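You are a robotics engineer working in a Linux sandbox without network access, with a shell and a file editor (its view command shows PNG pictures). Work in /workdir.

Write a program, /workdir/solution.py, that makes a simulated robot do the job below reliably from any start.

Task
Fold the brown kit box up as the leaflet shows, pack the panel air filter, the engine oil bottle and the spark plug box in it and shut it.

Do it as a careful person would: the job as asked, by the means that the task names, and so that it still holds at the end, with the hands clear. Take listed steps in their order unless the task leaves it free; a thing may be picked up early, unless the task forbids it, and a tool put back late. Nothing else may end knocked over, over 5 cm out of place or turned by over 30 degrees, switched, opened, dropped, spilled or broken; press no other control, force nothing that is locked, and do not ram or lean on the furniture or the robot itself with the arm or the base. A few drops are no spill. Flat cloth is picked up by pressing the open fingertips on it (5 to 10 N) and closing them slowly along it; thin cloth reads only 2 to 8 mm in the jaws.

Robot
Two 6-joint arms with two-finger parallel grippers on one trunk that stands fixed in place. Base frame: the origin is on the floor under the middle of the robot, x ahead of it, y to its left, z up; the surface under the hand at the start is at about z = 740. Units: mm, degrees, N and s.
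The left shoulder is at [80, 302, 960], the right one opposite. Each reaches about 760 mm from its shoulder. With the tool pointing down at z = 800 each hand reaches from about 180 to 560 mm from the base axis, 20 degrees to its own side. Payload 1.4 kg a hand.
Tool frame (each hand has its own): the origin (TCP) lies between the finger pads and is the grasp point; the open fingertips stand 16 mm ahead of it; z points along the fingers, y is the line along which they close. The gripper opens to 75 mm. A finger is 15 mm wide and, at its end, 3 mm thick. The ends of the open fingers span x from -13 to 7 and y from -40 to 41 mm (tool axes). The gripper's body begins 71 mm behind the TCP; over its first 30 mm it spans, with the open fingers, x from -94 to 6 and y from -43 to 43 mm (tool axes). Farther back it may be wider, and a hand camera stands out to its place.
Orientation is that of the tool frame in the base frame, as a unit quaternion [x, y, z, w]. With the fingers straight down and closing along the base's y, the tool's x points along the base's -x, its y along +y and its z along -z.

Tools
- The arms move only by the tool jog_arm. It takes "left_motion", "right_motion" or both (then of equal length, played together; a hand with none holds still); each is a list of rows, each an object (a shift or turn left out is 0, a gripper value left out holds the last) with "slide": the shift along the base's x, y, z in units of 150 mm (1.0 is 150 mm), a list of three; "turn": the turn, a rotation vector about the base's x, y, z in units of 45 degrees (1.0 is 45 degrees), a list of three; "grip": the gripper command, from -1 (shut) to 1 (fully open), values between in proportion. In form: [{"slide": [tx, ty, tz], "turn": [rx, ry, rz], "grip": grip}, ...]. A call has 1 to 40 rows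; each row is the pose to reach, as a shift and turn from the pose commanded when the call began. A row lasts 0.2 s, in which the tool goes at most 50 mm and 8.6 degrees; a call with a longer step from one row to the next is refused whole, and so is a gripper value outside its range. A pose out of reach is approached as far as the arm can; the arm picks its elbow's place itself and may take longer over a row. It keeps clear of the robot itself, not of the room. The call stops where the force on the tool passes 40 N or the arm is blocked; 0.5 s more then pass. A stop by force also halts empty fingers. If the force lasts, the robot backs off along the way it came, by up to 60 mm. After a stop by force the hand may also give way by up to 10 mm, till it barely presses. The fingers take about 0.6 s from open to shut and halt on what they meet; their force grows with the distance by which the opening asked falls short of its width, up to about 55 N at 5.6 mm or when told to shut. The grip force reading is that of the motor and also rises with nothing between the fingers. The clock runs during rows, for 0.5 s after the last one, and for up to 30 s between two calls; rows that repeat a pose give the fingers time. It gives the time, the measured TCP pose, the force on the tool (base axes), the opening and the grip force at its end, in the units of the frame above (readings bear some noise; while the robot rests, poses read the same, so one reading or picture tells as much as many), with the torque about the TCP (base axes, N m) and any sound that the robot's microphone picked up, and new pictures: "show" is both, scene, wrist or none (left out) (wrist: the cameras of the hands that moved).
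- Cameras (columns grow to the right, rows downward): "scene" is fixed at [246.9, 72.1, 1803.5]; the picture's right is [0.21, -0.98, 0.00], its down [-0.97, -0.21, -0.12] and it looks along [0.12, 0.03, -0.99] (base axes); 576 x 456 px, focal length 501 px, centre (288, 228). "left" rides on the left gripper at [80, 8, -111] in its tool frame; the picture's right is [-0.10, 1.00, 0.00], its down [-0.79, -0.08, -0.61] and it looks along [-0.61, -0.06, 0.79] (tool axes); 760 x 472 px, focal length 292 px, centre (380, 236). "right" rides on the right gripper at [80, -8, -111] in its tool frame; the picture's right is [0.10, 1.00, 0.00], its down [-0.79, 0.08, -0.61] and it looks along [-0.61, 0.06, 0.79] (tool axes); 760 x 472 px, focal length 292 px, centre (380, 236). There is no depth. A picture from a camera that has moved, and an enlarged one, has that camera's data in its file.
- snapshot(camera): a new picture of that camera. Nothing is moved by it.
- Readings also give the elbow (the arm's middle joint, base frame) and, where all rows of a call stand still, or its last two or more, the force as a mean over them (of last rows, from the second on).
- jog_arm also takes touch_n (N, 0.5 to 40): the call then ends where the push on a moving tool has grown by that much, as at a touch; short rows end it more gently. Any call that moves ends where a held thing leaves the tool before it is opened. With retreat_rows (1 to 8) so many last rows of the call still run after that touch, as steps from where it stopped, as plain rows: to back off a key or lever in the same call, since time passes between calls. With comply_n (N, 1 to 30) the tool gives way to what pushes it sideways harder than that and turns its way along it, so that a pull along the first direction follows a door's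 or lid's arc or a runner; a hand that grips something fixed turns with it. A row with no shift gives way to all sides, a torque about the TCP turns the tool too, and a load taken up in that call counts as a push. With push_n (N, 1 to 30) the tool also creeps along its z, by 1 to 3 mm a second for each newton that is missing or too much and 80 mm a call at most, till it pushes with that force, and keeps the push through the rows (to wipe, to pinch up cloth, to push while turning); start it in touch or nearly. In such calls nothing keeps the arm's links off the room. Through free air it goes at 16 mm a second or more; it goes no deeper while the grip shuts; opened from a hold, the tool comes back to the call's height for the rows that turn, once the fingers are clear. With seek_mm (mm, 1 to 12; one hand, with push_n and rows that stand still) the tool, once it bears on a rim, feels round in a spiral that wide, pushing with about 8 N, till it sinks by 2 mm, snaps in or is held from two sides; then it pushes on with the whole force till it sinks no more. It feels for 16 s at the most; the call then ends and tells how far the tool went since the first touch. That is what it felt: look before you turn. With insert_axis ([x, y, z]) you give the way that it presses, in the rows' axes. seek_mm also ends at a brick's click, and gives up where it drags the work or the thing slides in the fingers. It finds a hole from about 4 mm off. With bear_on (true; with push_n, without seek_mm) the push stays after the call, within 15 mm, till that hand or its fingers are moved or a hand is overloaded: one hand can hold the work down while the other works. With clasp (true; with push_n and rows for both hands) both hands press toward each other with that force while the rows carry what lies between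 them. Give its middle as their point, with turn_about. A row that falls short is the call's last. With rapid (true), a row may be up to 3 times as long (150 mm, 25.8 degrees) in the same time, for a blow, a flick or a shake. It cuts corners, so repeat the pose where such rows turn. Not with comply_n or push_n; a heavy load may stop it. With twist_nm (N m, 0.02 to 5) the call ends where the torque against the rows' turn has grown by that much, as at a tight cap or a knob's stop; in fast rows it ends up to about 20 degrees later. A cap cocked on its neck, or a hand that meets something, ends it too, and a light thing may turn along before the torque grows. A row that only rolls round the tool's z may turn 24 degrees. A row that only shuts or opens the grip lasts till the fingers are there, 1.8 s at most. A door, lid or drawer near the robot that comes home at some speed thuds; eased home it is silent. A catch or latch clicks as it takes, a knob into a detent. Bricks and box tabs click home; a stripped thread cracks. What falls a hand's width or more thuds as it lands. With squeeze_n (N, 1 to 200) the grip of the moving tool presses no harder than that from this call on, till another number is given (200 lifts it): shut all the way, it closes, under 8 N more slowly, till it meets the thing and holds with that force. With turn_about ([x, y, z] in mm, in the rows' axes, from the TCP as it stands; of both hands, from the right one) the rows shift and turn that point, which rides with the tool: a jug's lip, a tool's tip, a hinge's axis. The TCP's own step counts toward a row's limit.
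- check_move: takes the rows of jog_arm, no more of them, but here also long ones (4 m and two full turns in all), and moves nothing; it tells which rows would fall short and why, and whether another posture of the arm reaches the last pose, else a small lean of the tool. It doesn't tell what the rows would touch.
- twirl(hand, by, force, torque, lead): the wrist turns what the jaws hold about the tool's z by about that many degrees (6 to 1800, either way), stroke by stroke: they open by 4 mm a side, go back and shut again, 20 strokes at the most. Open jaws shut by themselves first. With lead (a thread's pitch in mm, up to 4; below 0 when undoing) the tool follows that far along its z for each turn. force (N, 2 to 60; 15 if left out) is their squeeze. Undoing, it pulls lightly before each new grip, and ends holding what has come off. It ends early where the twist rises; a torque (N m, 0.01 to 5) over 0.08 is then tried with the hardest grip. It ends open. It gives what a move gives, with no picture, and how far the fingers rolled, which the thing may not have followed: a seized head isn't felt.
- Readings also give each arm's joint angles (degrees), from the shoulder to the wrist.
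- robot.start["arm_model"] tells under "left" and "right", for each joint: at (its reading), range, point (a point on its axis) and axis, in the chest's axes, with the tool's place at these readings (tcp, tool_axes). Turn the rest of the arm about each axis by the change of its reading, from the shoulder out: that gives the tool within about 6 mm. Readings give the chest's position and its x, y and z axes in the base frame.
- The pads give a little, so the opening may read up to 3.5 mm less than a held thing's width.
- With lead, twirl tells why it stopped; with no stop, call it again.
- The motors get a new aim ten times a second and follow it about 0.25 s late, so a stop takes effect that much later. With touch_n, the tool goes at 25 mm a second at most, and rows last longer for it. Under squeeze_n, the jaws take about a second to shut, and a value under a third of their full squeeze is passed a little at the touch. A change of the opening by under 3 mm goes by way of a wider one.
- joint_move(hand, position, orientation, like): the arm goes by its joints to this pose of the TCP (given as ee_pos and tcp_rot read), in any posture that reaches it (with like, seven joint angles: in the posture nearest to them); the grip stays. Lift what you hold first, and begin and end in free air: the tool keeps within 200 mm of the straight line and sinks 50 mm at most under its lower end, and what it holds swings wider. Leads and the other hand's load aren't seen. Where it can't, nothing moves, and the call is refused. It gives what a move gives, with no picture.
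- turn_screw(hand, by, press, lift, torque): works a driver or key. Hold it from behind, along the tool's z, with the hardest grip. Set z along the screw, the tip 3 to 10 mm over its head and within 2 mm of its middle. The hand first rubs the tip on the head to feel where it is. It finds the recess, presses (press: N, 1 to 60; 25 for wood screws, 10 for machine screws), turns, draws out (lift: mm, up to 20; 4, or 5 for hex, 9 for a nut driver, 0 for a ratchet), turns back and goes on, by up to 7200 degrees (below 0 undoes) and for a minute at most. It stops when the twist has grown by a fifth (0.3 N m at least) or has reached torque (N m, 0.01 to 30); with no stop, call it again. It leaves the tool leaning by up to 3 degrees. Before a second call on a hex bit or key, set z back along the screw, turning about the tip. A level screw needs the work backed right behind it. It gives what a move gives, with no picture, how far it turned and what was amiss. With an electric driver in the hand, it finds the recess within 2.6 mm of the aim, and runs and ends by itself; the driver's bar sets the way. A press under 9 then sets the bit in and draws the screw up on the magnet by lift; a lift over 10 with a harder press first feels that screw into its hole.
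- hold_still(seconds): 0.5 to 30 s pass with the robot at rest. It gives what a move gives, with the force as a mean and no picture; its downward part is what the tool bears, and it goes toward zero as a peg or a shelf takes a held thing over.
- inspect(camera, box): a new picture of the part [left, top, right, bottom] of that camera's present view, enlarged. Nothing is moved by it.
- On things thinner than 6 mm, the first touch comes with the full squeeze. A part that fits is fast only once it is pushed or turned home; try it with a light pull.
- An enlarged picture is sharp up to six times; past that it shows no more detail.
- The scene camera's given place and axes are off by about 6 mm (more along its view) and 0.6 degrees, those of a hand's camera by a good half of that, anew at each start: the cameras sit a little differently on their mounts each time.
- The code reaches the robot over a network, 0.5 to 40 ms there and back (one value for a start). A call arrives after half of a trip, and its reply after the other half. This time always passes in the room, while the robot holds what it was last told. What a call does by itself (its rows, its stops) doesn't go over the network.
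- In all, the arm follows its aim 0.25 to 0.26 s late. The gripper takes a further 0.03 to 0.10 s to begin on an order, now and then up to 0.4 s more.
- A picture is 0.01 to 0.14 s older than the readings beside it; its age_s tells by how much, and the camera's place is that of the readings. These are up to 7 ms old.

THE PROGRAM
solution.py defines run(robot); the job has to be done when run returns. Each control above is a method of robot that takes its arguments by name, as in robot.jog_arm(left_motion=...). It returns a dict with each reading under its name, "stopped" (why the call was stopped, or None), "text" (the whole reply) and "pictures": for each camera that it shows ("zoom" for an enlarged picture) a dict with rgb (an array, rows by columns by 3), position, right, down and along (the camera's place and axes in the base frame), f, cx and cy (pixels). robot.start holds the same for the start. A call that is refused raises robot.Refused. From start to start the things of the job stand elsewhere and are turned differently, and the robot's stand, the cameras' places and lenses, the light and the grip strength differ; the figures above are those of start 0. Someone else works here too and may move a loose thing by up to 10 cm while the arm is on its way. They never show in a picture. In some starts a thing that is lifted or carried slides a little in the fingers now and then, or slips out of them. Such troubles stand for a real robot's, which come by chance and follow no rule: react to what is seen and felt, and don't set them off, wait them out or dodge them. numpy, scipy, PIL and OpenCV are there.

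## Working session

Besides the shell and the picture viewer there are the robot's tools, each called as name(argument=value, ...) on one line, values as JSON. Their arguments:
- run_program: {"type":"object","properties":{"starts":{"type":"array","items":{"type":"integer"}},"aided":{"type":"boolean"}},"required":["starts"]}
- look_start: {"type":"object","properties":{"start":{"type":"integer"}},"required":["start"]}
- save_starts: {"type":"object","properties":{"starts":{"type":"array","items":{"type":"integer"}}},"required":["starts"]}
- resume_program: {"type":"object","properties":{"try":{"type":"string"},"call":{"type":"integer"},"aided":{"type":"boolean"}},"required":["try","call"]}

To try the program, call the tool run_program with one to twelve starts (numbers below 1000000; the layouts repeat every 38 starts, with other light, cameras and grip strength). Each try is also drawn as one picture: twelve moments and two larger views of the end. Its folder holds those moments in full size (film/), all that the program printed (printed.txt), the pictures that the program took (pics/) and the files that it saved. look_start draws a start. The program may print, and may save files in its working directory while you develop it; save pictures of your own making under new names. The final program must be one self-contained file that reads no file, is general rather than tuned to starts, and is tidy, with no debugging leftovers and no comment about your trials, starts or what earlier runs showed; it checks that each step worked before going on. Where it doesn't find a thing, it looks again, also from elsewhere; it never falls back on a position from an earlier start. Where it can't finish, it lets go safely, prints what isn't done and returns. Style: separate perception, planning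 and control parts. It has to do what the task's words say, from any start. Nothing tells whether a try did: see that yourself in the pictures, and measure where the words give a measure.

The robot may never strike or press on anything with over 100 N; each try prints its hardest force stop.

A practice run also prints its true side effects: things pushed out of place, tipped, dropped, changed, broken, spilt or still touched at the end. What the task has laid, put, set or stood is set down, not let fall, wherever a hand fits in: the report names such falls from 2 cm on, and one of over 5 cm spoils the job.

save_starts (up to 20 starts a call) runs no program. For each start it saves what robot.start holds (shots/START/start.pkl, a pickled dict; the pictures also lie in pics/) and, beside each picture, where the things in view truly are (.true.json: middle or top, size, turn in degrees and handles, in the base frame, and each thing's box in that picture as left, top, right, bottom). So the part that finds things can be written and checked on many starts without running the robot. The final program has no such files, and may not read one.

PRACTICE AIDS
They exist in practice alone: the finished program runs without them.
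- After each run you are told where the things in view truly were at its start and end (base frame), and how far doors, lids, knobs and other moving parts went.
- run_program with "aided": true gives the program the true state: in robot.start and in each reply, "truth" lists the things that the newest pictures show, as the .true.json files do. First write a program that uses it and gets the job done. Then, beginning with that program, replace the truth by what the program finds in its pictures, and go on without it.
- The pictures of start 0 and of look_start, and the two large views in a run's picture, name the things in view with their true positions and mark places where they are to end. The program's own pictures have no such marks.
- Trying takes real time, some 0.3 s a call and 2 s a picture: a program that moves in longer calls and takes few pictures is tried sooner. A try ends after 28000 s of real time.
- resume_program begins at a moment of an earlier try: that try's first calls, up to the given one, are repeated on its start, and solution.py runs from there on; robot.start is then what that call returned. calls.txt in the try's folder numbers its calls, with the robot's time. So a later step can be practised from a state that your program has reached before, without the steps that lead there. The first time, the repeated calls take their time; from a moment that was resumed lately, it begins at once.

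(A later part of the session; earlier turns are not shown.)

run_program(starts=[50671,50710,50749,50827,50866,50905,50944,51022,51061,51139,51178,51217], aided=true)

```text
start 50671: the program ran to its end; ended at 695 s after 505 calls; force stops 1, the hardest at 45 N; side effects: none; picture: runs/138_start50671/film.png
truly, at the start (base frame, mm): brown kit box middle [374.0, -10.0, 741.0], turned -64.0 degrees; panel air filter middle [529.0, 340.0, 750.0], turned 96.0 degrees; brown kit box inside top [378.0, -9.0, 743.0], turned -64.0 degrees; engine oil bottle middle [402.0, -300.0, 752.0], turned 126.0 degrees; spark plug box middle [422.0, 408.0, 752.0], turned -166.0 degrees; brown kit box front wall middle [296.0, -49.0, 741.0], turned to 0.0 degrees (shut 90.0, open 0.0); brown kit box left front ear middle [245.0, 55.0, 741.0], turned to -0.0 degrees (shut 90.0, open 0.0); brown kit box left inner wall middle [292.0, 157.0, 741.0], turned to 0.0 degrees (shut 90.0, open 0.0); brown kit box left outer wall middle [320.0, 100.0, 741.0], turned to -0.0 degrees (shut 90.0, open 0.0); brown kit box left wall top middle [306.0, 129.0, 741.0], turned to 0.0 degrees (shut 90.0, open 0.0); brown kit box right front ear middle [348.0, -153.0, 741.0], turned to -0.0 degrees (shut 90.0, open 0.0); brown kit box left back ear middle [401.0, 132.0, 741.0], turned to 0.0 degrees (shut 90.0, open 0.0); brown kit box right outer wall middle [429.0, -120.0, 741.0], turned to -0.0 degrees (shut 90.0, open 0.0); brown kit box back wall middle [454.0, 29.0, 741.0], turned to -0.0 degrees (shut 90.0, open 0.0); brown kit box right wall top middle [443.0, -149.0, 741.0], turned to 0.0 degrees (shut 90.0, open 0.0); brown kit box left lid wing middle [486.0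, 160.0, 741.0], turned to 0.0 degrees (shut 90.0, open 0.0)
truly, at the end (base frame, mm): brown kit box middle [423.0, -3.0, 741.0], turned -91.0 degrees; spark plug box middle [424.0, -4.0, 755.0], turned 180.0 degrees; brown kit box right wall top middle [422.0, -93.0, 799.0], turned to 92.7 degrees (shut 90.0, open 0.0); brown kit box left wall top middle [424.0, 87.0, 799.0], turned to 91.1 degrees (shut 90.0, open 0.0); brown kit box right front ear middle [387.0, -93.0, 771.0], turned to 89.5 degrees (shut 90.0, open 0.0); brown kit box right outer wall middle [422.0, -97.0, 771.0], turned to 89.5 degrees (shut 90.0, open 0.0); brown kit box left outer wall middle [424.0, 90.0, 771.0], turned to 89.5 degrees (shut 90.0, open 0.0); brown kit box right inner wall middle [422.0, -90.0, 771.0], turned to 86.6 degrees (shut 90.0, open 0.0); brown kit box left inner wall middle [424.0, 83.0, 771.0], turned to 88.2 degrees (shut 90.0, open 0.0); brown kit box right lid wing middle [426.0, -86.0, 776.0], turned to 88.9 degrees (shut 90.0, open 0.0)
truly, parts that move: brown kit box front wall turns from 90 (shut) to 0 (open) degrees: 0 at the start, 0 to 141 on the way, 84.8 at the end; brown kit box left front ear turns from 90 (shut) to 0 (open) degrees: -0 at the start, -12.9 to 172 on the way, 89.5 at the end; brown kit box left inner wall turns from 90 (shut) to 0 (open) degrees: 0 at the start, 0 to 105.5 on the way, 88.2 at the end; brown kit box left outer wall turns from 90 (shut) to 0 (open) degrees: -0 at the start, -0 to 90.7 on the way, 89.5 at the end; brown kit box left wall top turns from 90 (shut) to 0 (open) degrees: 0 at the start, 0 to 92.3 on the way, 91.1 at the end; brown kit box right front ear turns from 90 (shut) to 0 (open) degrees: -0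 at the start, -12.9 to 172 on the way, 89.5 at the end; brown kit box left back ear turns from 90 (shut) to 0 (open) degrees: 0 at the start, -2.3 to 166.5 on the way, 89.5 at the end; brown kit box right outer wall turns from 90 (shut) to 0 (open) degrees: -0 at the start, -0 to 90.6 on the way, 89.5 at the end

start 50710: the program ran to its end; ended at 767 s after 549 calls; force stops 1, the hardest at 44 N; side effects: none; picture: runs/138_start50710/film.png
truly, at the start (base frame, mm): brown kit box middle [253.0, -5.0, 741.0], turned -81.0 degrees; panel air filter middle [394.0, 252.0, 750.0], turned -98.0 degrees; brown kit box inside top [257.0, -4.0, 743.0], turned -81.0 degrees; engine oil bottle middle [339.0, -368.0, 752.0], turned 71.0 degrees; spark plug box middle [292.0, 254.0, 752.0], turned -62.0 degrees; brown kit box left back ear middle [320.0, 124.0, 741.0], turned to 0.0 degrees (shut 90.0, open 0.0); brown kit box left lid wing middle [409.0, 125.0, 741.0], turned to 0.0 degrees (shut 90.0, open 0.0); brown kit box left wall top middle [228.0, 148.0, 741.0], turned to 0.0 degrees (shut 90.0, open 0.0); brown kit box left inner wall middle [223.0, 179.0, 741.0], turned to 0.0 degrees (shut 90.0, open 0.0); brown kit box left outer wall middle [233.0, 116.0, 741.0], turned to -0.0 degrees (shut 90.0, open 0.0); brown kit box right outer wall middle [273.0, -126.0, 741.0], turned to -0.0 degrees (shut 90.0, open 0.0); brown kit box right wall top middle [278.0, -158.0, 741.0], turned to 0.0 degrees (shut 90.0, open 0.0); brown kit box back wall middle [340.0, 9.0, 741.0], turned to -0.0 degrees (shut 90.0, open 0.0); brown kit box lid middle [425.0, 23.0, 741.0], turned to -0.0 degrees (shut 90.0, open 0.0); brown kit box right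 front ear middle [186.0, -133.0, 741.0], turned to -0.0 degrees (shut 90.0, open 0.0); brown kit box right back ear middle [357.0, -105.0, 741.0], turned to 0.0 degrees (shut 90.0, open 0.0)
truly, at the end (base frame, mm): brown kit box middle [432.0, 7.0, 741.0], turned -89.0 degrees; spark plug box middle [432.0, 5.0, 755.0], turned 1.0 degrees; brown kit box left wall top middle [431.0, 97.0, 799.0], turned to 92.9 degrees (shut 90.0, open 0.0); brown kit box right front ear middle [397.0, -84.0, 771.0], turned to 89.5 degrees (shut 90.0, open 0.0); brown kit box right wall top middle [433.0, -83.0, 799.0], turned to 92.5 degrees (shut 90.0, open 0.0); brown kit box left outer wall middle [431.0, 100.0, 771.0], turned to 89.5 degrees (shut 90.0, open 0.0); brown kit box left inner wall middle [431.0, 93.0, 771.0], turned to 86.4 degrees (shut 90.0, open 0.0); brown kit box right outer wall middle [433.0, -87.0, 771.0], turned to 89.5 degrees (shut 90.0, open 0.0); brown kit box right inner wall middle [433.0, -80.0, 771.0], turned to 86.7 degrees (shut 90.0, open 0.0); brown kit box right lid wing middle [436.0, -75.0, 776.0], turned to 88.9 degrees (shut 90.0, open 0.0)
truly, parts that move: brown kit box left back ear turns from 90 (shut) to 0 (open) degrees: 0 at the start, -3.1 to 169.6 on the way, 89.5 at the end; brown kit box left lid wing turns from 90 (shut) to 0 (open) degrees: 0 at the start, 0 to 96.4 on the way, 88.9 at the end; brown kit box left wall top turns from 90 (shut) to 0 (open) degrees: 0 at the start, 0 to 98.1 on the way, 92.9 at the end; brown kit box left inner wall turns from 90 (shut) to 0 (open) degrees: 0 at the start, 0 to 111.4 on the way, 86.4 at the end; brown kit box left outer wall turns from 90 (shut) to 0 (open) degrees: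 -0 at the start, -0 to 90.7 on the way, 89.5 at the end; brown kit box right outer wall turns from 90 (shut) to 0 (open) degrees: -0 at the start, -0 to 90.7 on the way, 89.5 at the end; brown kit box right wall top turns from 90 (shut) to 0 (open) degrees: 0 at the start, 0 to 97.7 on the way, 92.5 at the end; brown kit box back wall turns from 90 (shut) to 0 (open) degrees: -0 at the start, -0 to 138.9 on the way, 87.9 at the end

start 50749: the program ran to its end; ended at 762 s after 544 calls; force stops 2, the hardest at 42 N; side effects: none; picture: runs/138_start50749/film.png
truly, at the start (base frame, mm): brown kit box middle [384.0, -169.0, 741.0], turned 83.0 degrees; panel air filter middle [436.0, 116.0, 750.0], turned 34.0 degrees; brown kit box inside top [380.0, -168.0, 743.0], turned 83.0 degrees; engine oil bottle middle [469.0, -471.0, 752.0], turned 62.0 degrees; spark plug box middle [335.0, 245.0, 752.0], turned 48.0 degrees; brown kit box right back ear middle [312.0, -43.0, 741.0], turned to 0.0 degrees (shut 90.0, open 0.0); brown kit box right lid wing middle [223.0, -44.0, 741.0], turned to 0.0 degrees (shut 90.0, open 0.0); brown kit box right wall top middle [403.0, -15.0, 741.0], turned to 0.0 degrees (shut 90.0, open 0.0); brown kit box right inner wall middle [408.0, 16.0, 741.0], turned to 0.0 degrees (shut 90.0, open 0.0); brown kit box right outer wall middle [399.0, -48.0, 741.0], turned to -0.0 degrees (shut 90.0, open 0.0); brown kit box lid middle [211.0, -147.0, 741.0], turned to -0.0 degrees (shut 90.0, open 0.0); brown kit box back wall middle [296.0, -158.0, 741.0], turned to -0.0 degrees (shut 90.0, open 0.0); brown kit box left back ear middle [283.0, -273.0, 741.0], turned to 0.0 degrees (shut 90.0, open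 0.0); brown kit box left outer wall middle [368.0, -290.0, 741.0], turned to -0.0 degrees (shut 90.0, open 0.0); brown kit box left wall top middle [364.0, -323.0, 741.0], turned to 0.0 degrees (shut 90.0, open 0.0); brown kit box right front ear middle [484.0, -65.0, 741.0], turned to -0.0 degrees (shut 90.0, open 0.0)
truly, at the end (base frame, mm): spark plug box middle [425.0, 6.0, 755.0], turned 1.0 degrees; brown kit box left wall top middle [422.0, 97.0, 800.0], turned to 87.7 degrees (shut 90.0, open 0.0); brown kit box right front ear middle [390.0, -84.0, 772.0], turned to 89.5 degrees (shut 90.0, open 0.0); brown kit box right wall top middle [426.0, -83.0, 799.0], turned to 92.6 degrees (shut 90.0, open 0.0); brown kit box left outer wall middle [422.0, 101.0, 771.0], turned to 89.5 degrees (shut 90.0, open 0.0); brown kit box left inner wall middle [422.0, 93.0, 771.0], turned to 91.6 degrees (shut 90.0, open 0.0); brown kit box right outer wall middle [426.0, -87.0, 771.0], turned to 89.5 degrees (shut 90.0, open 0.0); brown kit box right inner wall middle [426.0, -79.0, 771.0], turned to 86.7 degrees (shut 90.0, open 0.0); brown kit box right lid wing middle [430.0, -75.0, 776.0], turned to 88.9 degrees (shut 90.0, open 0.0)
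truly, parts that move: brown kit box right back ear turns from 90 (shut) to 0 (open) degrees: 0 at the start, -11.7 to 172 on the way, 89.5 at the end; brown kit box right lid wing turns from 90 (shut) to 0 (open) degrees: 0 at the start, -0.7 to 88.9 on the way, 88.9 at the end; brown kit box right wall top turns from 90 (shut) to 0 (open) degrees: 0 at the start, 0 to 95.9 on the way, 92.6 at the end; brown kit box right inner wall turns from 90 (shut) to 0 (open) degrees: 0 at the start, 0 to 110.3 on the way, 86.7 at the end; brown kit box right outer wall turns from 90 (shut) to 0 (open) degrees: -0 at the start, -0 to 90.7 on the way, 89.5 at the end; brown kit box lid turns from 90 (shut) to 0 (open) degrees: -0 at the start, -28.5 to 95.2 on the way, 95.1 at the end; brown kit box back wall turns from 90 (shut) to 0 (open) degrees: -0 at the start, -0 to 141.2 on the way, 87.2 at the end; brown kit box left back ear turns from 90 (shut) to 0 (open) degrees: 0 at the start, -5 to 166.2 on the way, 89.5 at the end

start 50827: the program ran to its end; ended at 639 s after 445 calls; force stops 1, the hardest at 42 N; side effects: none; picture: runs/138_start50827/film.png
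truly, at the start (base frame, mm): brown kit box middle [500.0, 77.0, 741.0], turned 169.0 degrees; panel air filter middle [545.0, 303.0, 750.0], turned 151.0 degrees; brown kit box inside top [499.0, 73.0, 743.0], turned 169.0 degrees; engine oil bottle middle [602.0, -311.0, 752.0], turned -121.0 degrees; spark plug box middle [386.0, 291.0, 752.0], turned -95.0 degrees; brown kit box right lid wing middle [364.0, -75.0, 741.0], turned to 0.0 degrees (shut 90.0, open 0.0); brown kit box right back ear middle [369.0, 15.0, 741.0], turned to 0.0 degrees (shut 90.0, open 0.0); brown kit box right inner wall middle [317.0, 114.0, 741.0], turned to 0.0 degrees (shut 90.0, open 0.0); brown kit box tuck flap middle [449.0, -175.0, 741.0], turned to -0.0 degrees (shut 90.0, open 0.0); brown kit box lid middle [465.0, -94.0, 741.0], turned to -0.0 degrees (shut 90.0, open 0.0); brown kit box right wall top middle [348.0, 108.0, 741.0], turned to 0.0 degrees (shut 90.0, open 0.0); brown kit box right outer wall middle [380.0, 101.0, 741.0], turned to -0.0 degrees (shut 90.0, open 0.0); brown kit box right front ear middle [403.0, 185.0, 741.0], turned to -0.0 degrees (shut 90.0, open 0.0); brown kit box back wall middle [482.0, -9.0, 741.0], turned to -0.0 degrees (shut 90.0, open 0.0); brown kit box left lid wing middle [566.0, -115.0, 741.0], turned to 0.0 degrees (shut 90.0, open 0.0); brown kit box front wall middle [517.0, 163.0, 741.0], turned to 0.0 degrees (shut 90.0, open 0.0)
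truly, at the end (base frame, mm): brown kit box middle [424.0, -6.0, 741.0], turned -90.0 degrees; spark plug box middle [426.0, -8.0, 755.0], turned 180.0 degrees; brown kit box left wall top middle [425.0, 84.0, 799.0], turned to 92.1 degrees (shut 90.0, open 0.0); brown kit box right front ear middle [388.0, -96.0, 771.0], turned to 89.5 degrees (shut 90.0, open 0.0); brown kit box right wall top middle [424.0, -97.0, 799.0], turned to 92.7 degrees (shut 90.0, open 0.0); brown kit box left outer wall middle [425.0, 87.0, 771.0], turned to 89.5 degrees (shut 90.0, open 0.0); brown kit box right outer wall middle [424.0, -100.0, 771.0], turned to 89.5 degrees (shut 90.0, open 0.0); brown kit box left inner wall middle [425.0, 80.0, 771.0], turned to 87.2 degrees (shut 90.0, open 0.0); brown kit box left lid wing middle [429.0, 76.0, 776.0], turned to 88.9 degrees (shut 90.0, open 0.0); brown kit box right inner wall middle [424.0, -93.0, 771.0], turned to 86.6 degrees (shut 90.0, open 0.0); brown kit box right lid wing middle [427.0, -89.0, 776.0], turned to 88.9 degrees (shut 90.0, open 0.0)
truly, parts that move: brown kit box right lid wing turns from 90 (shut) to 0 (open) degrees: 0 at the start, -0.2 to 91.6 on the way, 88.9 at the end; brown kit box right back ear turns from 90 (shut) to 0 (open) degrees: 0 at the start, -7.7 to 167.9 on the way, 89.5 at the end; brown kit box right inner wall turns from 90 (shut) to 0 (open) degrees: 0 at the start, 0 to 108.2 on the way, 86.6 at the end; brown kit box tuck flap turns from 90 (shut) to 0 (open) degrees: -0 at the start, -1.2 to 105.1 on the way, 84.3 at the end; brown kit box lid turns from 90 (shut) to 0 (open) degrees: -0 at the start, -28.6 to 94.7 on the way, 94.7 at the end; brown kit box right wall top turns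 from 90 (shut) to 0 (open) degrees: 0 at the start, 0 to 97.8 on the way, 92.7 at the end; brown kit box right outer wall turns from 90 (shut) to 0 (open) degrees: -0 at the start, -0 to 90.7 on the way, 89.5 at the end; brown kit box right front ear turns from 90 (shut) to 0 (open) degrees: -0 at the start, -13.7 to 172 on the way, 89.5 at the end

start 50866: the program ran to its end; ended at 705 s after 509 calls; force stops 2, the hardest at 44 N; side effects: none; picture: runs/138_start50866/film.png
truly, at the start (base frame, mm): brown kit box middle [483.0, -96.0, 741.0], turned 43.0 degrees; panel air filter middle [329.0, 290.0, 750.0], turned 93.0 degrees; brown kit box inside top [480.0, -93.0, 743.0], turned 43.0 degrees; engine oil bottle middle [542.0, -378.0, 752.0], turned -58.0 degrees; spark plug box middle [575.0, 349.0, 752.0], turned 77.0 degrees; brown kit box left wall top middle [369.0, -201.0, 741.0], turned to 0.0 degrees (shut 90.0, open 0.0); brown kit box tuck flap middle [308.0, 93.0, 741.0], turned to -0.0 degrees (shut 90.0, open 0.0); brown kit box left inner wall middle [346.0, -223.0, 741.0], turned to 0.0 degrees (shut 90.0, open 0.0); brown kit box left outer wall middle [393.0, -179.0, 741.0], turned to -0.0 degrees (shut 90.0, open 0.0); brown kit box left back ear middle [339.0, -111.0, 741.0], turned to 0.0 degrees (shut 90.0, open 0.0); brown kit box lid middle [364.0, 32.0, 741.0], turned to -0.0 degrees (shut 90.0, open 0.0); brown kit box left front ear middle [457.0, -238.0, 741.0], turned to -0.0 degrees (shut 90.0, open 0.0); brown kit box right lid wing middle [439.0, 103.0, 741.0], turned to 0.0 degrees (shut 90.0, open 0.0); brown kit box left lid wing middle [287.0, -37.0, 741.0], turned to 0.0 degrees (shut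 90.0, open 0.0); brown kit box back wall middle [423.0, -31.0, 741.0], turned to -0.0 degrees (shut 90.0, open 0.0); brown kit box front wall middle [542.0, -160.0, 741.0], turned to 0.0 degrees (shut 90.0, open 0.0)
truly, at the end (base frame, mm): spark plug box middle [435.0, 6.0, 755.0], turned 1.0 degrees; brown kit box left wall top middle [433.0, 96.0, 799.0], turned to 90.8 degrees (shut 90.0, open 0.0); brown kit box right wall top middle [437.0, -85.0, 799.0], turned to 92.6 degrees (shut 90.0, open 0.0); brown kit box right front ear middle [402.0, -86.0, 771.0], turned to 89.5 degrees (shut 90.0, open 0.0); brown kit box left outer wall middle [433.0, 99.0, 771.0], turned to 89.5 degrees (shut 90.0, open 0.0); brown kit box left inner wall middle [433.0, 92.0, 771.0], turned to 88.6 degrees (shut 90.0, open 0.0); brown kit box left lid wing middle [436.0, 88.0, 776.0], turned to 88.9 degrees (shut 90.0, open 0.0); brown kit box right outer wall middle [437.0, -88.0, 771.0], turned to 89.5 degrees (shut 90.0, open 0.0); brown kit box right inner wall middle [437.0, -81.0, 771.0], turned to 86.7 degrees (shut 90.0, open 0.0); brown kit box right lid wing middle [439.0, -77.0, 776.0], turned to 88.9 degrees (shut 90.0, open 0.0)
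truly, parts that move: brown kit box left wall top turns from 90 (shut) to 0 (open) degrees: 0 at the start, 0 to 91.9 on the way, 90.8 at the end; brown kit box tuck flap turns from 90 (shut) to 0 (open) degrees: -0 at the start, -1.2 to 107.3 on the way, 85.9 at the end; brown kit box left inner wall turns from 90 (shut) to 0 (open) degrees: 0 at the start, -0.1 to 107.6 on the way, 88.6 at the end; brown kit box left outer wall turns from 90 (shut) to 0 (open) degrees: -0 at the start, -0 to 90.8 on the way, 89.5 at the end; brown kit box left back ear turns from 90 (shut) to 0 (open) degrees: 0 at the start, -3.6 to 172 on the way, 89.5 at the end; brown kit box lid turns from 90 (shut) to 0 (open) degrees: -0 at the start, -26.9 to 93.3 on the way, 93.3 at the end; brown kit box left front ear turns from 90 (shut) to 0 (open) degrees: -0 at the start, -11.8 to 172 on the way, 89.5 at the end; brown kit box right lid wing turns from 90 (shut) to 0 (open) degrees: 0 at the start, -0.4 to 93.2 on the way, 88.9 at the end

start 50905: the program ran to its end; ended at 700 s after 500 calls; force stops 1, the hardest at 40 N; side effects: none; picture: runs/138_start50905/film.png
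truly, at the start (base frame, mm): brown kit box middle [405.0, 12.0, 742.0], turned -105.0 degrees; panel air filter middle [370.0, 349.0, 750.0], turned 3.0 degrees; brown kit box inside top [409.0, 11.0, 743.0], turned -105.0 degrees; engine oil bottle middle [518.0, -207.0, 752.0], turned -161.0 degrees; spark plug box middle [395.0, 505.0, 752.0], turned -86.0 degrees; brown kit box left inner wall middle [452.0, 193.0, 741.0], turned to 0.0 degrees (shut 90.0, open 0.0); brown kit box left front ear middle [350.0, 146.0, 742.0], turned to -0.0 degrees (shut 90.0, open 0.0); brown kit box left wall top middle [444.0, 162.0, 742.0], turned to 0.0 degrees (shut 90.0, open 0.0); brown kit box left outer wall middle [436.0, 131.0, 742.0], turned to -0.0 degrees (shut 90.0, open 0.0); brown kit box left back ear middle [518.0, 102.0, 741.0], turned to 0.0 degrees (shut 90.0, open 0.0); brown kit box front wall middle [320.0, 34.0, 742.0], turned to 0.0 degrees (shut 90.0, open 0.0); brown kit box right inner wall middle [358.0, -169.0, 742.0], turned to 0.0 degrees (shut 90.0, open 0.0); brown kit box right wall top middle [366.0, -138.0, 742.0], turned to 0.0 degrees (shut 90.0, open 0.0); brown kit box back wall middle [490.0, -10.0, 741.0], turned to 0.0 degrees (shut 90.0, open 0.0); brown kit box left lid wing middle [601.0, 68.0, 742.0], turned to 0.0 degrees (shut 90.0, open 0.0); brown kit box right outer wall middle [374.0, -106.0, 742.0], turned to -0.0 degrees (shut 90.0, open 0.0)
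truly, at the end (base frame, mm): spark plug box middle [421.0, 0.0, 755.0], turned -179.0 degrees; brown kit box right front ear middle [388.0, -90.0, 771.0], turned to 89.5 degrees (shut 90.0, open 0.0); brown kit box right wall top middle [424.0, -89.0, 799.0], turned to 92.8 degrees (shut 90.0, open 0.0); brown kit box left wall top middle [420.0, 91.0, 799.0], turned to 93.5 degrees (shut 90.0, open 0.0); brown kit box right outer wall middle [424.0, -93.0, 771.0], turned to 89.5 degrees (shut 90.0, open 0.0); brown kit box left outer wall middle [420.0, 94.0, 771.0], turned to 89.5 degrees (shut 90.0, open 0.0); brown kit box left inner wall middle [420.0, 87.0, 771.0], turned to 85.7 degrees (shut 90.0, open 0.0); brown kit box right lid wing middle [427.0, -81.0, 776.0], turned to 88.9 degrees (shut 90.0, open 0.0)
truly, parts that move: brown kit box left inner wall turns from 90 (shut) to 0 (open) degrees: 0 at the start, 0 to 108.2 on the way, 85.7 at the end; brown kit box left front ear turns from 90 (shut) to 0 (open) degrees: -0 at the start, -14 to 172 on the way, 89.5 at the end; brown kit box left wall top turns from 90 (shut) to 0 (open) degrees: 0 at the start, 0 to 94.8 on the way, 93.5 at the end; brown kit box left outer wall turns from 90 (shut) to 0 (open) degrees: -0 at the start, -0 to 90.8 on the way, 89.5 at the end; brown kit box left back ear turns from 90 (shut) to 0 (open) degrees: 0 at the start, -3.9 to 169.9 on the way, 89.5 at the end; brown kit box front wall turns from 90 (shut) to 0 (open) degrees: 0 at the start, 0 to 141.5 on the way, 84.9 at the end; brown kit box right inner wall turns from 90 (shut) to 0 (open) degrees: 0 at the start, 0 to 111.5 on the way, 86.5 at the end; brown kit box right wall top turns from 90 (shut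) to 0 (open) degrees: 0 at the start, 0 to 95 on the way, 92.8 at the end

start 50944: the program ran to its end; ended at 668 s after 467 calls; force stops 1, the hardest at 44 N; side effects: none; picture: runs/138_start50944/film.png
truly, at the start (base frame, mm): brown kit box middle [434.0, 23.0, 741.0], turned 121.0 degrees; panel air filter middle [576.0, 286.0, 750.0], turned 122.0 degrees; brown kit box inside top [430.0, 21.0, 743.0], turned 121.0 degrees; engine oil bottle middle [384.0, -390.0, 752.0], turned 139.0 degrees; spark plug box middle [524.0, 413.0, 752.0], turned -174.0 degrees; brown kit box lid middle [284.0, -67.0, 741.0], turned to -0.0 degrees (shut 90.0, open 0.0); brown kit box back wall middle [358.0, -23.0, 741.0], turned to -0.0 degrees (shut 90.0, open 0.0); brown kit box left lid wing middle [336.0, -156.0, 741.0], turned to 0.0 degrees (shut 90.0, open 0.0); brown kit box left back ear middle [419.0, -121.0, 741.0], turned to 0.0 degrees (shut 90.0, open 0.0); brown kit box tuck flap middle [213.0, -109.0, 741.0], turned to -0.0 degrees (shut 90.0, open 0.0); brown kit box right lid wing middle [230.0, 21.0, 741.0], turned to 0.0 degrees (shut 90.0, open 0.0); brown kit box right back ear middle [300.0, 78.0, 741.0], turned to 0.0 degrees (shut 90.0, open 0.0); brown kit box left outer wall middle [497.0, -82.0, 741.0], turned to -0.0 degrees (shut 90.0, open 0.0); brown kit box right inner wall middle [338.0, 183.0, 741.0], turned to 0.0 degrees (shut 90.0, open 0.0); brown kit box right wall top middle [354.0, 156.0, 741.0], turned to 0.0 degrees (shut 90.0, open 0.0); brown kit box right outer wall middle [371.0, 128.0, 741.0], turned to -0.0 degrees (shut 90.0, open 0.0)
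truly, at the end (base frame, mm): brown kit box middle [420.0, -5.0, 741.0], turned -89.0 degrees; spark plug box middle [422.0, -4.0, 755.0], turned -179.0 degrees; brown kit box left wall top middle [418.0, 85.0, 799.0], turned to 93.5 degrees (shut 90.0, open 0.0); brown kit box right front ear middle [387.0, -96.0, 771.0], turned to 89.5 degrees (shut 90.0, open 0.0); brown kit box right wall top middle [422.0, -95.0, 799.0], turned to 92.6 degrees (shut 90.0, open 0.0); brown kit box left outer wall middle [418.0, 89.0, 771.0], turned to 89.5 degrees (shut 90.0, open 0.0); brown kit box right outer wall middle [422.0, -98.0, 771.0], turned to 89.5 degrees (shut 90.0, open 0.0); brown kit box left inner wall middle [418.0, 82.0, 771.0], turned to 85.8 degrees (shut 90.0, open 0.0); brown kit box left lid wing middle [421.0, 78.0, 776.0], turned to 88.9 degrees (shut 90.0, open 0.0); brown kit box right inner wall middle [422.0, -91.0, 771.0], turned to 86.7 degrees (shut 90.0, open 0.0); brown kit box right lid wing middle [424.0, -87.0, 776.0], turned to 88.9 degrees (shut 90.0, open 0.0)
truly, parts that move: brown kit box lid turns from 90 (shut) to 0 (open) degrees: -0 at the start, -26.3 to 93.8 on the way, 93.7 at the end; brown kit box back wall turns from 90 (shut) to 0 (open) degrees: -0 at the start, -0 to 139.8 on the way, 88.6 at the end; brown kit box left lid wing turns from 90 (shut) to 0 (open) degrees: 0 at the start, -0.1 to 90.6 on the way, 88.9 at the end; brown kit box left back ear turns from 90 (shut) to 0 (open) degrees: 0 at the start, -2.3 to 172 on the way, 89.5 at the end; brown kit box tuck flap turns from 90 (shut) to 0 (open) degrees: -0 at the start, -1.1 to 106.3 on the way, 85.4 at the end; brown kit box right lid wing turns from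 90 (shut) to 0 (open) degrees: 0 at the start, -0.1 to 93.8 on the way, 88.9 at the end; brown kit box right back ear turns from 90 (shut) to 0 (open) degrees: 0 at the start, -8.6 to 170.4 on the way, 89.5 at the end; brown kit box left outer wall turns from 90 (shut) to 0 (open) degrees: -0 at the start, -0 to 90.8 on the way, 89.5 at the end

start 51022: the program ran to its end; ended at 696 s after 503 calls; force stops 0; side effects: none; picture: runs/138_start51022/film.png
truly, at the start (base frame, mm): brown kit box middle [351.0, -29.0, 741.0], turned -103.0 degrees; panel air filter middle [518.0, 199.0, 750.0], turned 10.0 degrees; brown kit box inside top [355.0, -29.0, 743.0], turned -103.0 degrees; engine oil bottle middle [455.0, -308.0, 752.0], turned 67.0 degrees; spark plug box middle [294.0, 295.0, 752.0], turned -84.0 degrees; brown kit box right outer wall middle [324.0, -148.0, 741.0], turned to -0.0 degrees (shut 90.0, open 0.0); brown kit box right wall top middle [317.0, -180.0, 741.0], turned to 0.0 degrees (shut 90.0, open 0.0); brown kit box right back ear middle [410.0, -161.0, 741.0], turned to 0.0 degrees (shut 90.0, open 0.0); brown kit box right inner wall middle [310.0, -211.0, 741.0], turned to 0.0 degrees (shut 90.0, open 0.0); brown kit box right front ear middle [241.0, -123.0, 741.0], turned to -0.0 degrees (shut 90.0, open 0.0); brown kit box back wall middle [437.0, -48.0, 741.0], turned to -0.0 degrees (shut 90.0, open 0.0); brown kit box right lid wing middle [500.0, -168.0, 741.0], turned to 0.0 degrees (shut 90.0, open 0.0); brown kit box left front ear middle [292.0, 104.0, 741.0], turned to -0.0 degrees (shut 90.0, open 0.0); brown kit box left outer wall middle [378.0, 91.0, 741.0], turned to -0.0 degrees (shut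 90.0, open 0.0); brown kit box left wall top middle [385.0, 123.0, 741.0], turned to 0.0 degrees (shut 90.0, open 0.0); brown kit box left inner wall middle [392.0, 154.0, 741.0], turned to 0.0 degrees (shut 90.0, open 0.0)
truly, at the end (base frame, mm): spark plug box middle [431.0, -4.0, 755.0], turned 0.0 degrees; brown kit box left wall top middle [427.0, 87.0, 800.0], turned to 87.6 degrees (shut 90.0, open 0.0); brown kit box right wall top middle [426.0, -94.0, 799.0], turned to 92.0 degrees (shut 90.0, open 0.0); brown kit box right front ear middle [390.0, -94.0, 772.0], turned to 89.5 degrees (shut 90.0, open 0.0); brown kit box left outer wall middle [427.0, 90.0, 771.0], turned to 89.5 degrees (shut 90.0, open 0.0); brown kit box right outer wall middle [426.0, -97.0, 771.0], turned to 89.5 degrees (shut 90.0, open 0.0); brown kit box left inner wall middle [427.0, 83.0, 771.0], turned to 91.7 degrees (shut 90.0, open 0.0); brown kit box left lid wing middle [430.0, 79.0, 776.0], turned to 88.9 degrees (shut 90.0, open 0.0); brown kit box right inner wall middle [426.0, -90.0, 771.0], turned to 87.3 degrees (shut 90.0, open 0.0); brown kit box right lid wing middle [429.0, -86.0, 776.0], turned to 88.9 degrees (shut 90.0, open 0.0)
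truly, parts that move: brown kit box right outer wall turns from 90 (shut) to 0 (open) degrees: -0 at the start, -0 to 90.7 on the way, 89.5 at the end; brown kit box right wall top turns from 90 (shut) to 0 (open) degrees: 0 at the start, 0 to 93.3 on the way, 92 at the end; brown kit box right back ear turns from 90 (shut) to 0 (open) degrees: 0 at the start, -7.7 to 168.4 on the way, 89.5 at the end; brown kit box right inner wall turns from 90 (shut) to 0 (open) degrees: 0 at the start, 0 to 111.6 on the way, 87.3 at the end; brown kit box right front ear turns from 90 (shut) to 0 (open) degrees: -0 at the start, -14.4 to 172 on the way, 89.5 at the end; brown kit box back wall turns from 90 (shut) to 0 (open) degrees: -0 at the start, -0 to 139.5 on the way, 88.4 at the end; brown kit box right lid wing turns from 90 (shut) to 0 (open) degrees: 0 at the start, -0.4 to 91.2 on the way, 88.9 at the end; brown kit box left front ear turns from 90 (shut) to 0 (open) degrees: -0 at the start, -14.4 to 172 on the way, 89.5 at the end

start 51061: the program ran to its end; ended at 771 s after 549 calls; force stops 1, the hardest at 44 N; side effects: none; picture: runs/138_start51061/film.png
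truly, at the start (base frame, mm): brown kit box middle [361.0, -11.0, 741.0], turned 42.0 degrees; panel air filter middle [426.0, 366.0, 750.0], turned 75.0 degrees; brown kit box inside top [359.0, -8.0, 743.0], turned 42.0 degrees; engine oil bottle middle [282.0, -325.0, 752.0], turned -146.0 degrees; spark plug box middle [270.0, 320.0, 752.0], turned 28.0 degrees; brown kit box right lid wing middle [322.0, 189.0, 741.0], turned to 0.0 degrees (shut 90.0, open 0.0); brown kit box left outer wall middle [270.0, -92.0, 741.0], turned to -0.0 degrees (shut 90.0, open 0.0); brown kit box left front ear middle [332.0, -153.0, 741.0], turned to -0.0 degrees (shut 90.0, open 0.0); brown kit box left wall top middle [245.0, -114.0, 741.0], turned to 0.0 degrees (shut 90.0, open 0.0); brown kit box front wall middle [419.0, -77.0, 741.0], turned to 0.0 degrees (shut 90.0, open 0.0); brown kit box left inner wall middle [221.0, -135.0, 741.0], turned to 0.0 degrees (shut 90.0, open 0.0); brown kit box right back ear middle [391.0, 131.0, 741.0], turned to 0.0 degrees (shut 90.0, open 0.0); brown kit box left back ear middle [217.0, -23.0, 741.0], turned to 0.0 degrees (shut 90.0, open 0.0); brown kit box lid middle [246.0, 119.0, 741.0], turned to -0.0 degrees (shut 90.0, open 0.0); brown kit box back wall middle [303.0, 55.0, 741.0], turned to -0.0 degrees (shut 90.0, open 0.0); brown kit box tuck flap middle [191.0, 181.0, 741.0], turned to -0.0 degrees (shut 90.0, open 0.0)
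truly, at the end (base frame, mm): spark plug box middle [430.0, -4.0, 755.0], turned 1.0 degrees; brown kit box left wall top middle [426.0, 86.0, 799.0], turned to 93.6 degrees (shut 90.0, open 0.0); brown kit box right front ear middle [395.0, -95.0, 771.0], turned to 89.5 degrees (shut 90.0, open 0.0); brown kit box right wall top middle [431.0, -94.0, 799.0], turned to 93.0 degrees (shut 90.0, open 0.0); brown kit box left outer wall middle [426.0, 90.0, 771.0], turned to 89.5 degrees (shut 90.0, open 0.0); brown kit box right outer wall middle [431.0, -97.0, 771.0], turned to 89.5 degrees (shut 90.0, open 0.0); brown kit box left inner wall middle [426.0, 83.0, 771.0], turned to 85.6 degrees (shut 90.0, open 0.0); brown kit box right inner wall middle [431.0, -90.0, 771.0], turned to 86.3 degrees (shut 90.0, open 0.0); brown kit box right lid wing middle [433.0, -86.0, 776.0], turned to 88.9 degrees (shut 90.0, open 0.0)
truly, parts that move: brown kit box right lid wing turns from 90 (shut) to 0 (open) degrees: 0 at the start, 0 to 98 on the way, 88.9 at the end; brown kit box left outer wall turns from 90 (shut) to 0 (open) degrees: -0 at the start, -0 to 90.8 on the way, 89.5 at the end; brown kit box left front ear turns from 90 (shut) to 0 (open) degrees: -0 at the start, -17.2 to 172 on the way, 89.5 at the end; brown kit box left wall top turns from 90 (shut) to 0 (open) degrees: 0 at the start, -0.1 to 95.6 on the way, 93.6 at the end; brown kit box front wall turns from 90 (shut) to 0 (open) degrees: 0 at the start, 0 to 142.4 on the way, 84.9 at the end; brown kit box left inner wall turns from 90 (shut) to 0 (open) degrees: 0 at the start, 0 to 110.8 on the way, 85.6 at the end; brown kit box right back ear turns from 90 (shut) to 0 (open) degrees: 0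 at the start, -7.9 to 171.4 on the way, 89.5 at the end; brown kit box left back ear turns from 90 (shut) to 0 (open) degrees: 0 at the start, -4.8 to 172 on the way, 89.5 at the end

start 51139: the program ran to its end; ended at 792 s after 577 calls; force stops 1, the hardest at 43 N; side effects: none; picture: runs/138_start51139/film.png
truly, at the start (base frame, mm): brown kit box middle [475.0, -73.0, 741.0], turned 50.0 degrees; panel air filter middle [337.0, 267.0, 750.0], turned -117.0 degrees; brown kit box inside top [472.0, -70.0, 743.0], turned 50.0 degrees; engine oil bottle middle [259.0, -371.0, 752.0], turned -69.0 degrees; spark plug box middle [505.0, 257.0, 752.0], turned 142.0 degrees; brown kit box left back ear middle [334.0, -105.0, 741.0], turned to 0.0 degrees (shut 90.0, open 0.0); brown kit box tuck flap middle [279.0, 94.0, 741.0], turned to -0.0 degrees (shut 90.0, open 0.0); brown kit box lid middle [342.0, 40.0, 741.0], turned to -0.0 degrees (shut 90.0, open 0.0); brown kit box left lid wing middle [275.0, -38.0, 741.0], turned to 0.0 degrees (shut 90.0, open 0.0); brown kit box right lid wing middle [408.0, 120.0, 741.0], turned to 0.0 degrees (shut 90.0, open 0.0); brown kit box left outer wall middle [396.0, -166.0, 741.0], turned to -0.0 degrees (shut 90.0, open 0.0); brown kit box left wall top middle [375.0, -191.0, 741.0], turned to 0.0 degrees (shut 90.0, open 0.0); brown kit box left inner wall middle [355.0, -215.0, 741.0], turned to 0.0 degrees (shut 90.0, open 0.0); brown kit box back wall middle [408.0, -16.0, 741.0], turned to -0.0 degrees (shut 90.0, open 0.0); brown kit box right back ear middle [484.0, 72.0, 741.0], turned to 0.0 degrees (shut 90.0, open 0.0); brown kit box left front ear middle [467.0, -217.0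, 741.0], turned to -0.0 degrees (shut 90.0, open 0.0)
truly, at the end (base frame, mm): spark plug box middle [420.0, -3.0, 755.0], turned -179.0 degrees; brown kit box right front ear middle [386.0, -93.0, 772.0], turned to 89.5 degrees (shut 90.0, open 0.0); brown kit box right wall top middle [421.0, -92.0, 799.0], turned to 92.8 degrees (shut 90.0, open 0.0); brown kit box left wall top middle [416.0, 88.0, 800.0], turned to 88.2 degrees (shut 90.0, open 0.0); brown kit box right outer wall middle [421.0, -96.0, 771.0], turned to 89.5 degrees (shut 90.0, open 0.0); brown kit box left outer wall middle [416.0, 91.0, 771.0], turned to 89.5 degrees (shut 90.0, open 0.0); brown kit box right lid wing middle [424.0, -85.0, 776.0], turned to 88.9 degrees (shut 90.0, open 0.0); brown kit box left inner wall middle [416.0, 84.0, 771.0], turned to 91.3 degrees (shut 90.0, open 0.0)
truly, parts that move: brown kit box left back ear turns from 90 (shut) to 0 (open) degrees: 0 at the start, -2.6 to 166.4 on the way, 89.5 at the end; brown kit box tuck flap turns from 90 (shut) to 0 (open) degrees: -0 at the start, -1.1 to 108.5 on the way, 85.3 at the end; brown kit box lid turns from 90 (shut) to 0 (open) degrees: -0 at the start, -26.9 to 93.8 on the way, 93.8 at the end; brown kit box left lid wing turns from 90 (shut) to 0 (open) degrees: 0 at the start, -0.1 to 90.9 on the way, 88.7 at the end; brown kit box right lid wing turns from 90 (shut) to 0 (open) degrees: 0 at the start, -0.2 to 93 on the way, 88.9 at the end; brown kit box left outer wall turns from 90 (shut) to 0 (open) degrees: -0 at the start, -0 to 90.7 on the way, 89.5 at the end; brown kit box left wall top turns from 90 (shut) to 0 (open) degrees: 0 at the start, 0 to 93.1 on the way, 88.2 at the end;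 brown kit box left inner wall turns from 90 (shut) to 0 (open) degrees: 0 at the start, 0 to 108 on the way, 91.3 at the end

start 51178: the program ran to its end; ended at 720 s after 524 calls; force stops 1, the hardest at 41 N; side effects: none; picture: runs/138_start51178/film.png
truly, at the start (base frame, mm): brown kit box middle [407.0, -93.0, 741.0], turned -50.0 degrees; panel air filter middle [305.0, 193.0, 750.0], turned 75.0 degrees; brown kit box inside top [410.0, -90.0, 743.0], turned -50.0 degrees; engine oil bottle middle [309.0, -330.0, 752.0], turned 83.0 degrees; spark plug box middle [447.0, 293.0, 752.0], turned -134.0 degrees; brown kit box left inner wall middle [288.0, 51.0, 741.0], turned to 0.0 degrees (shut 90.0, open 0.0); brown kit box left wall top middle [308.0, 27.0, 741.0], turned to 0.0 degrees (shut 90.0, open 0.0); brown kit box left back ear middle [400.0, 52.0, 741.0], turned to 0.0 degrees (shut 90.0, open 0.0); brown kit box left outer wall middle [329.0, 2.0, 741.0], turned to -0.0 degrees (shut 90.0, open 0.0); brown kit box front wall middle [340.0, -149.0, 741.0], turned to 0.0 degrees (shut 90.0, open 0.0); brown kit box left lid wing middle [477.0, 99.0, 741.0], turned to 0.0 degrees (shut 90.0, open 0.0); brown kit box left front ear middle [266.0, -59.0, 741.0], turned to -0.0 degrees (shut 90.0, open 0.0); brown kit box right front ear middle [414.0, -237.0, 741.0], turned to -0.0 degrees (shut 90.0, open 0.0); brown kit box back wall middle [475.0, -36.0, 741.0], turned to -0.0 degrees (shut 90.0, open 0.0); brown kit box lid middle [542.0, 19.0, 741.0], turned to -0.0 degrees (shut 90.0, open 0.0); brown kit box right outer wall middle [485.0, -187.0, 741.0], turned to -0.0 degrees (shut 90.0, open 0.0)
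truly, at the end (base frame, mm): brown kit box middle [425.0, 0.0, 741.0], turned -88.0 degrees; spark plug box middle [427.0, -1.0, 755.0], turned -178.0 degrees; brown kit box right front ear middle [391.0, -91.0, 772.0], turned to 89.5 degrees (shut 90.0, open 0.0); brown kit box right wall top middle [427.0, -90.0, 799.0], turned to 92.5 degrees (shut 90.0, open 0.0); brown kit box left wall top middle [422.0, 91.0, 800.0], turned to 87.3 degrees (shut 90.0, open 0.0); brown kit box right outer wall middle [427.0, -93.0, 771.0], turned to 89.5 degrees (shut 90.0, open 0.0); brown kit box left outer wall middle [422.0, 94.0, 771.0], turned to 89.5 degrees (shut 90.0, open 0.0); brown kit box right inner wall middle [427.0, -86.0, 771.0], turned to 86.8 degrees (shut 90.0, open 0.0); brown kit box left inner wall middle [422.0, 87.0, 771.0], turned to 92.0 degrees (shut 90.0, open 0.0); brown kit box right lid wing middle [431.0, -82.0, 776.0], turned to 88.9 degrees (shut 90.0, open 0.0)
truly, parts that move: brown kit box left inner wall turns from 90 (shut) to 0 (open) degrees: 0 at the start, 0 to 110.1 on the way, 92 at the end; brown kit box left wall top turns from 90 (shut) to 0 (open) degrees: 0 at the start, 0 to 90.6 on the way, 87.3 at the end; brown kit box left back ear turns from 90 (shut) to 0 (open) degrees: 0 at the start, -1.8 to 169.7 on the way, 89.5 at the end; brown kit box left outer wall turns from 90 (shut) to 0 (open) degrees: -0 at the start, -0 to 90.7 on the way, 89.5 at the end; brown kit box front wall turns from 90 (shut) to 0 (open) degrees: 0 at the start, 0 to 141.2 on the way, 84.6 at the end; brown kit box left lid wing turns from 90 (shut) to 0 (open) degrees: 0 at the start, -0.4 to 92 on the way, 88.9 at the end; brown kit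 box left front ear turns from 90 (shut) to 0 (open) degrees: -0 at the start, -13.4 to 172 on the way, 89.5 at the end; brown kit box right front ear turns from 90 (shut) to 0 (open) degrees: -0 at the start, -13.4 to 172 on the way, 89.5 at the end

start 51217: the program ran to its end; ended at 716 s after 517 calls; force stops 2, the hardest at 47 N; side effects: spark plug box was let fall 4 cm into its place; picture: runs/138_start51217/film.png
truly, at the start (base frame, mm): brown kit box middle [382.0, 48.0, 741.0], turned -114.0 degrees; panel air filter middle [502.0, 385.0, 750.0], turned -24.0 degrees; brown kit box inside top [386.0, 46.0, 743.0], turned -114.0 degrees; engine oil bottle middle [481.0, -242.0, 752.0], turned -108.0 degrees; spark plug box middle [293.0, 289.0, 752.0], turned 144.0 degrees; brown kit box right front ear middle [255.0, -23.0, 741.0], turned to -0.0 degrees (shut 90.0, open 0.0); brown kit box right outer wall middle [332.0, -64.0, 741.0], turned to -0.0 degrees (shut 90.0, open 0.0); brown kit box right wall top middle [318.0, -94.0, 741.0], turned to 0.0 degrees (shut 90.0, open 0.0); brown kit box right inner wall middle [305.0, -123.0, 741.0], turned to 0.0 degrees (shut 90.0, open 0.0); brown kit box front wall middle [302.0, 83.0, 741.0], turned to 0.0 degrees (shut 90.0, open 0.0); brown kit box right back ear middle [413.0, -94.0, 741.0], turned to 0.0 degrees (shut 90.0, open 0.0); brown kit box left front ear middle [350.0, 189.0, 741.0], turned to -0.0 degrees (shut 90.0, open 0.0); brown kit box back wall middle [462.0, 11.0, 741.0], turned to -0.0 degrees (shut 90.0, open 0.0); brown kit box left wall top middle [445.0, 189.0, 741.0], turned to 0.0 degrees (shut 90.0, open 0.0); brown kit box left inner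 wall middle [458.0, 218.0, 741.0], turned to 0.0 degrees (shut 90.0, open 0.0); brown kit box left outer wall middle [432.0, 159.0, 741.0], turned to -0.0 degrees (shut 90.0, open 0.0)
truly, at the end (base frame, mm): spark plug box middle [401.0, 369.0, 752.0], turned -162.0 degrees; brown kit box left wall top middle [429.0, 87.0, 799.0], turned to 93.5 degrees (shut 90.0, open 0.0); brown kit box right front ear middle [397.0, -94.0, 771.0], turned to 89.5 degrees (shut 90.0, open 0.0); brown kit box right wall top middle [432.0, -93.0, 799.0], turned to 93.0 degrees (shut 90.0, open 0.0); brown kit box left outer wall middle [429.0, 90.0, 771.0], turned to 89.5 degrees (shut 90.0, open 0.0); brown kit box right outer wall middle [432.0, -97.0, 771.0], turned to 89.5 degrees (shut 90.0, open 0.0); brown kit box left inner wall middle [429.0, 83.0, 771.0], turned to 85.8 degrees (shut 90.0, open 0.0); brown kit box right lid wing middle [435.0, -85.0, 776.0], turned to 88.9 degrees (shut 90.0, open 0.0)
truly, parts that move: brown kit box right front ear turns from 90 (shut) to 0 (open) degrees: -0 at the start, -17.1 to 172 on the way, 89.5 at the end; brown kit box right outer wall turns from 90 (shut) to 0 (open) degrees: -0 at the start, -0 to 90.7 on the way, 89.5 at the end; brown kit box right wall top turns from 90 (shut) to 0 (open) degrees: 0 at the start, -0.1 to 98 on the way, 93 at the end; brown kit box right inner wall turns from 90 (shut) to 0 (open) degrees: 0 at the start, 0 to 110.6 on the way, 86.3 at the end; brown kit box front wall turns from 90 (shut) to 0 (open) degrees: 0 at the start, 0 to 142.5 on the way, 84.9 at the end; brown kit box right back ear turns from 90 (shut) to 0 (open) degrees: 0 at the start, -14.1 to 171.4 on the way,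 89.5 at the end; brown kit box left front ear turns from 90 (shut) to 0 (open) degrees: -0 at the start, -4.2 to 172 on the way, 89.5 at the end; brown kit box back wall turns from 90 (shut) to 0 (open) degrees: -0 at the start, -0 to 143.1 on the way, 87.9 at the end
```

```bash
cd /workdir && ./sm 138
```

```text
50671: lid=95 tuck=84 Lw=89 Rw=89  cl=4 rolls=2 tk=1 OK;
50710: lid=94 tuck=85 Lw=89 Rw=89  cl=4 rolls=2 tk=1 OK;
50749: lid=95 tuck=84 Lw=89 Rw=89  cl=4 rolls=2 tk=1  move the engine oil bottle aside: stopped in row 2 (right hand): the held thing left the tool; the comma; pack the engine oil bottle: stopped in row 8 (right hand): the held thing left the tool; the commanded p;OK;
50827: lid=95 tuck=84 Lw=89 Rw=89  cl=4 rolls=2 tk=1 OK;
50866: lid=93 tuck=86 Lw=89 Rw=89  cl=4 rolls=2 tk=1 OK;
50905: lid=95 tuck=84 Lw=89 Rw=89  cl=4 rolls=2 tk=1  pack the engine oil bottle: the engine oil bottle has moved;OK;
50944: lid=94 tuck=85 Lw=89 Rw=89  cl=4 rolls=2 tk=1 OK;
51022: lid=94 tuck=85 Lw=89 Rw=89  cl=4 rolls=2 tk=1 OK;
51061: lid=94 tuck=85 Lw=89 Rw=89  cl=4 rolls=3 tk=1  roll the left side wall over: the grip on the back ear is too weak;OK;
51139: lid=94 tuck=85 Lw=89 Rw=89  cl=4 rolls=2 tk=1 OK;
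51178: lid=95 tuck=84 Lw=89 Rw=89  cl=4 rolls=2 tk=1 OK;
51217: lid=94 tuck=85 Lw=89 Rw=89  cl=4 rolls=2 tk=1  pack the spark plug box: stopped in row 8 (left hand): the held thing left the tool; the commanded pose ;OK;
```

```bash
cd /workdir && tail -14 runs/138_start51217/log.txt | cut -c1-220; sed -n '/^def colour_mask\|^def part_mask\|^def find_part\|^def lies_in_box/,/^$/p' src/*.py | head -120; grep -n "^def \|^class \|^[A-Z_]* = " src/d_see.py; grep -n -A22 "^class Part" src/c_box.py
```

```text
395 545s pack the panel air filter
 true (427.7,1.3,-89.6) F=86 B=88 LFe=90 LBe=90 Lo=90 Lt=91 Li=89 RFe=90 RBe=90 Ro=90 Rt=93 Ri=86 | err (0.4,-1.1,0.1) Rt=-3 Ri=4 q0.84
418 574s pack the engine oil bottle
 true (427.7,1.3,-89.6) F=86 B=88 LFe=90 LBe=90 Lo=90 Lt=91 Li=89 RFe=90 RBe=90 Ro=90 Rt=93 Ri=86 | err (0.2,-1.0,0.1) Rt=-3 Ri=4 q0.85
441 599s pack the spark plug box
Trying to pack the spark plug box: stopped in row 8 (left hand): the held thing left the tool; the commanded pose is now the measured one
 true (427.7,1.3,-89.6) F=86 B=88 LFe=90 LBe=90 Lo=90 Lt=91 Li=89 RFe=90 RBe=90 Ro=90 Rt=93 Ri=86 | err (0.3,-0.9,0.1) Rt=-3 Ri=4 q0.86
462 622s fold the wings in and lower the lid
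 true (430.3,0.3,-89.8) F=86 B=88 lid=58 tuck=39 Lw=88 LFe=90 LBe=90 Lo=90 Lt=91 Li=89 Rw=88 RFe=90 RBe=90 Ro=90 Rt=93 Ri=86 | err (0.1,-0.5,0.3) Lw=4 Rt=-3 Ri=4 q0.84
491 673s tuck the flap in and shut the lid
 true (431.7,-1.7,-88.9) F=85 B=88 lid=94 tuck=85 Lw=89 LFe=90 LBe=90 Lo=90 Lt=94 Li=86 Rw=89 RFe=90 RBe=90 Ro=90 Rt=93 Ri=86 | err (0.2,-2.6,0.2) Lt=-4 Li=4 Rw=6 Ri=4 q0.66
516 712s None
The box is folded, packed and shut.
end call 516 clock 712 real 1287
def find_part(picture, part):
    """The best sighting of a part that lies flat or on its edge, or None."""
    length, width, height = part.size
    found = []
    for pixels, doubt in part_outlines(picture, part):
        for size, rarity in (((length, width, height), 0), ((length, height, width), 1.5)):
            misfit, T = fit_part(picture, pixels, size, part.rounding)
            ends = [[(s * (length / 2 + x), 0, 0.7 * size[2]) for x in range(6, 18)] for s in (1, -1)]
            white = sample(picture.mask("white"), picture.project(apply(T, ends))).mean(1)
            T = T @ planar(np.sign(white[0] - white[1]) * part.cap / 2, 0, 0)
            if misfit < 4.5 and np.hypot(*T[:2, 3]) < 950:
                found.append(Sighting(misfit + doubt + rarity, T, np.add(size, [part.cap, 0, 0])))
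    return min(found, key=lambda sighting: sighting.misfit, default=None)

def lies_in_box(picture, part, box):
    """Whether a part's colour is seen through the open top of the box."""
    return sample(picture.mask(part.name), picture.project(apply(box, MOUTH))).sum() > part.patch

6:TINTS = {"table": ((-0.25, 0.25), (-0.16, 0.2), (-9, 9)),
12:CELL = 4.0
13:GRID = np.dstack(np.meshgrid(np.arange(-150, 1100, CELL), np.arange(-800, 800, CELL)))
14:MOUTH = at_height(np.dstack(np.meshgrid(np.arange(-82.0, 83), np.arange(-56.0, 57))), WALL)  # the box's open top
17:class Picture:
60:def sample(image, pixels):
64:def camera_pose(data):
69:def edge_samples(polygon, step):
79:def search_blank(picture, yaws):
92:def match_outline(picture, blank, reach):
112:def fit_blank(picture, blank, reaches):
125:def fit_camera(picture, blank, reaches, spread=(100, 100, 100, 20, 20, 20)):
141:def fit_part(picture, pixels, size, rounding):
159:class Sighting(NamedTuple):
170:def part_outlines(picture, part):
180:def find_part(picture, part):
195:def lies_in_box(picture, part, box):
200:def footprint(points, margin=0.0):
207:def distance_from(cells):
211:def on_grid(values, points):
215:def view_change(before, after):
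221:def map_table(pictures, things):
93:class Part(NamedTuple):
94-    """A thing to pack."""
95-    name: str
96-    size: tuple  # of its coloured body
97-    rounding: float  # of that body's edges
98-    cap: float  # how far its cap stands out
99-    slot: float  # its place to the left in the box
100-    patch: float  # the area of its colour that can't be put down to another part
101-
102-
103-PARTS = (Part("panel air filter", (72, 48, 20), 6, 0, 44, 400),
104-         Part("engine oil bottle", (70, 44, 24), 10, 18, -46, 200),
105-         Part("spark plug box", (85, 24, 24), 3, 0, -2, 600))
106-
107-
```

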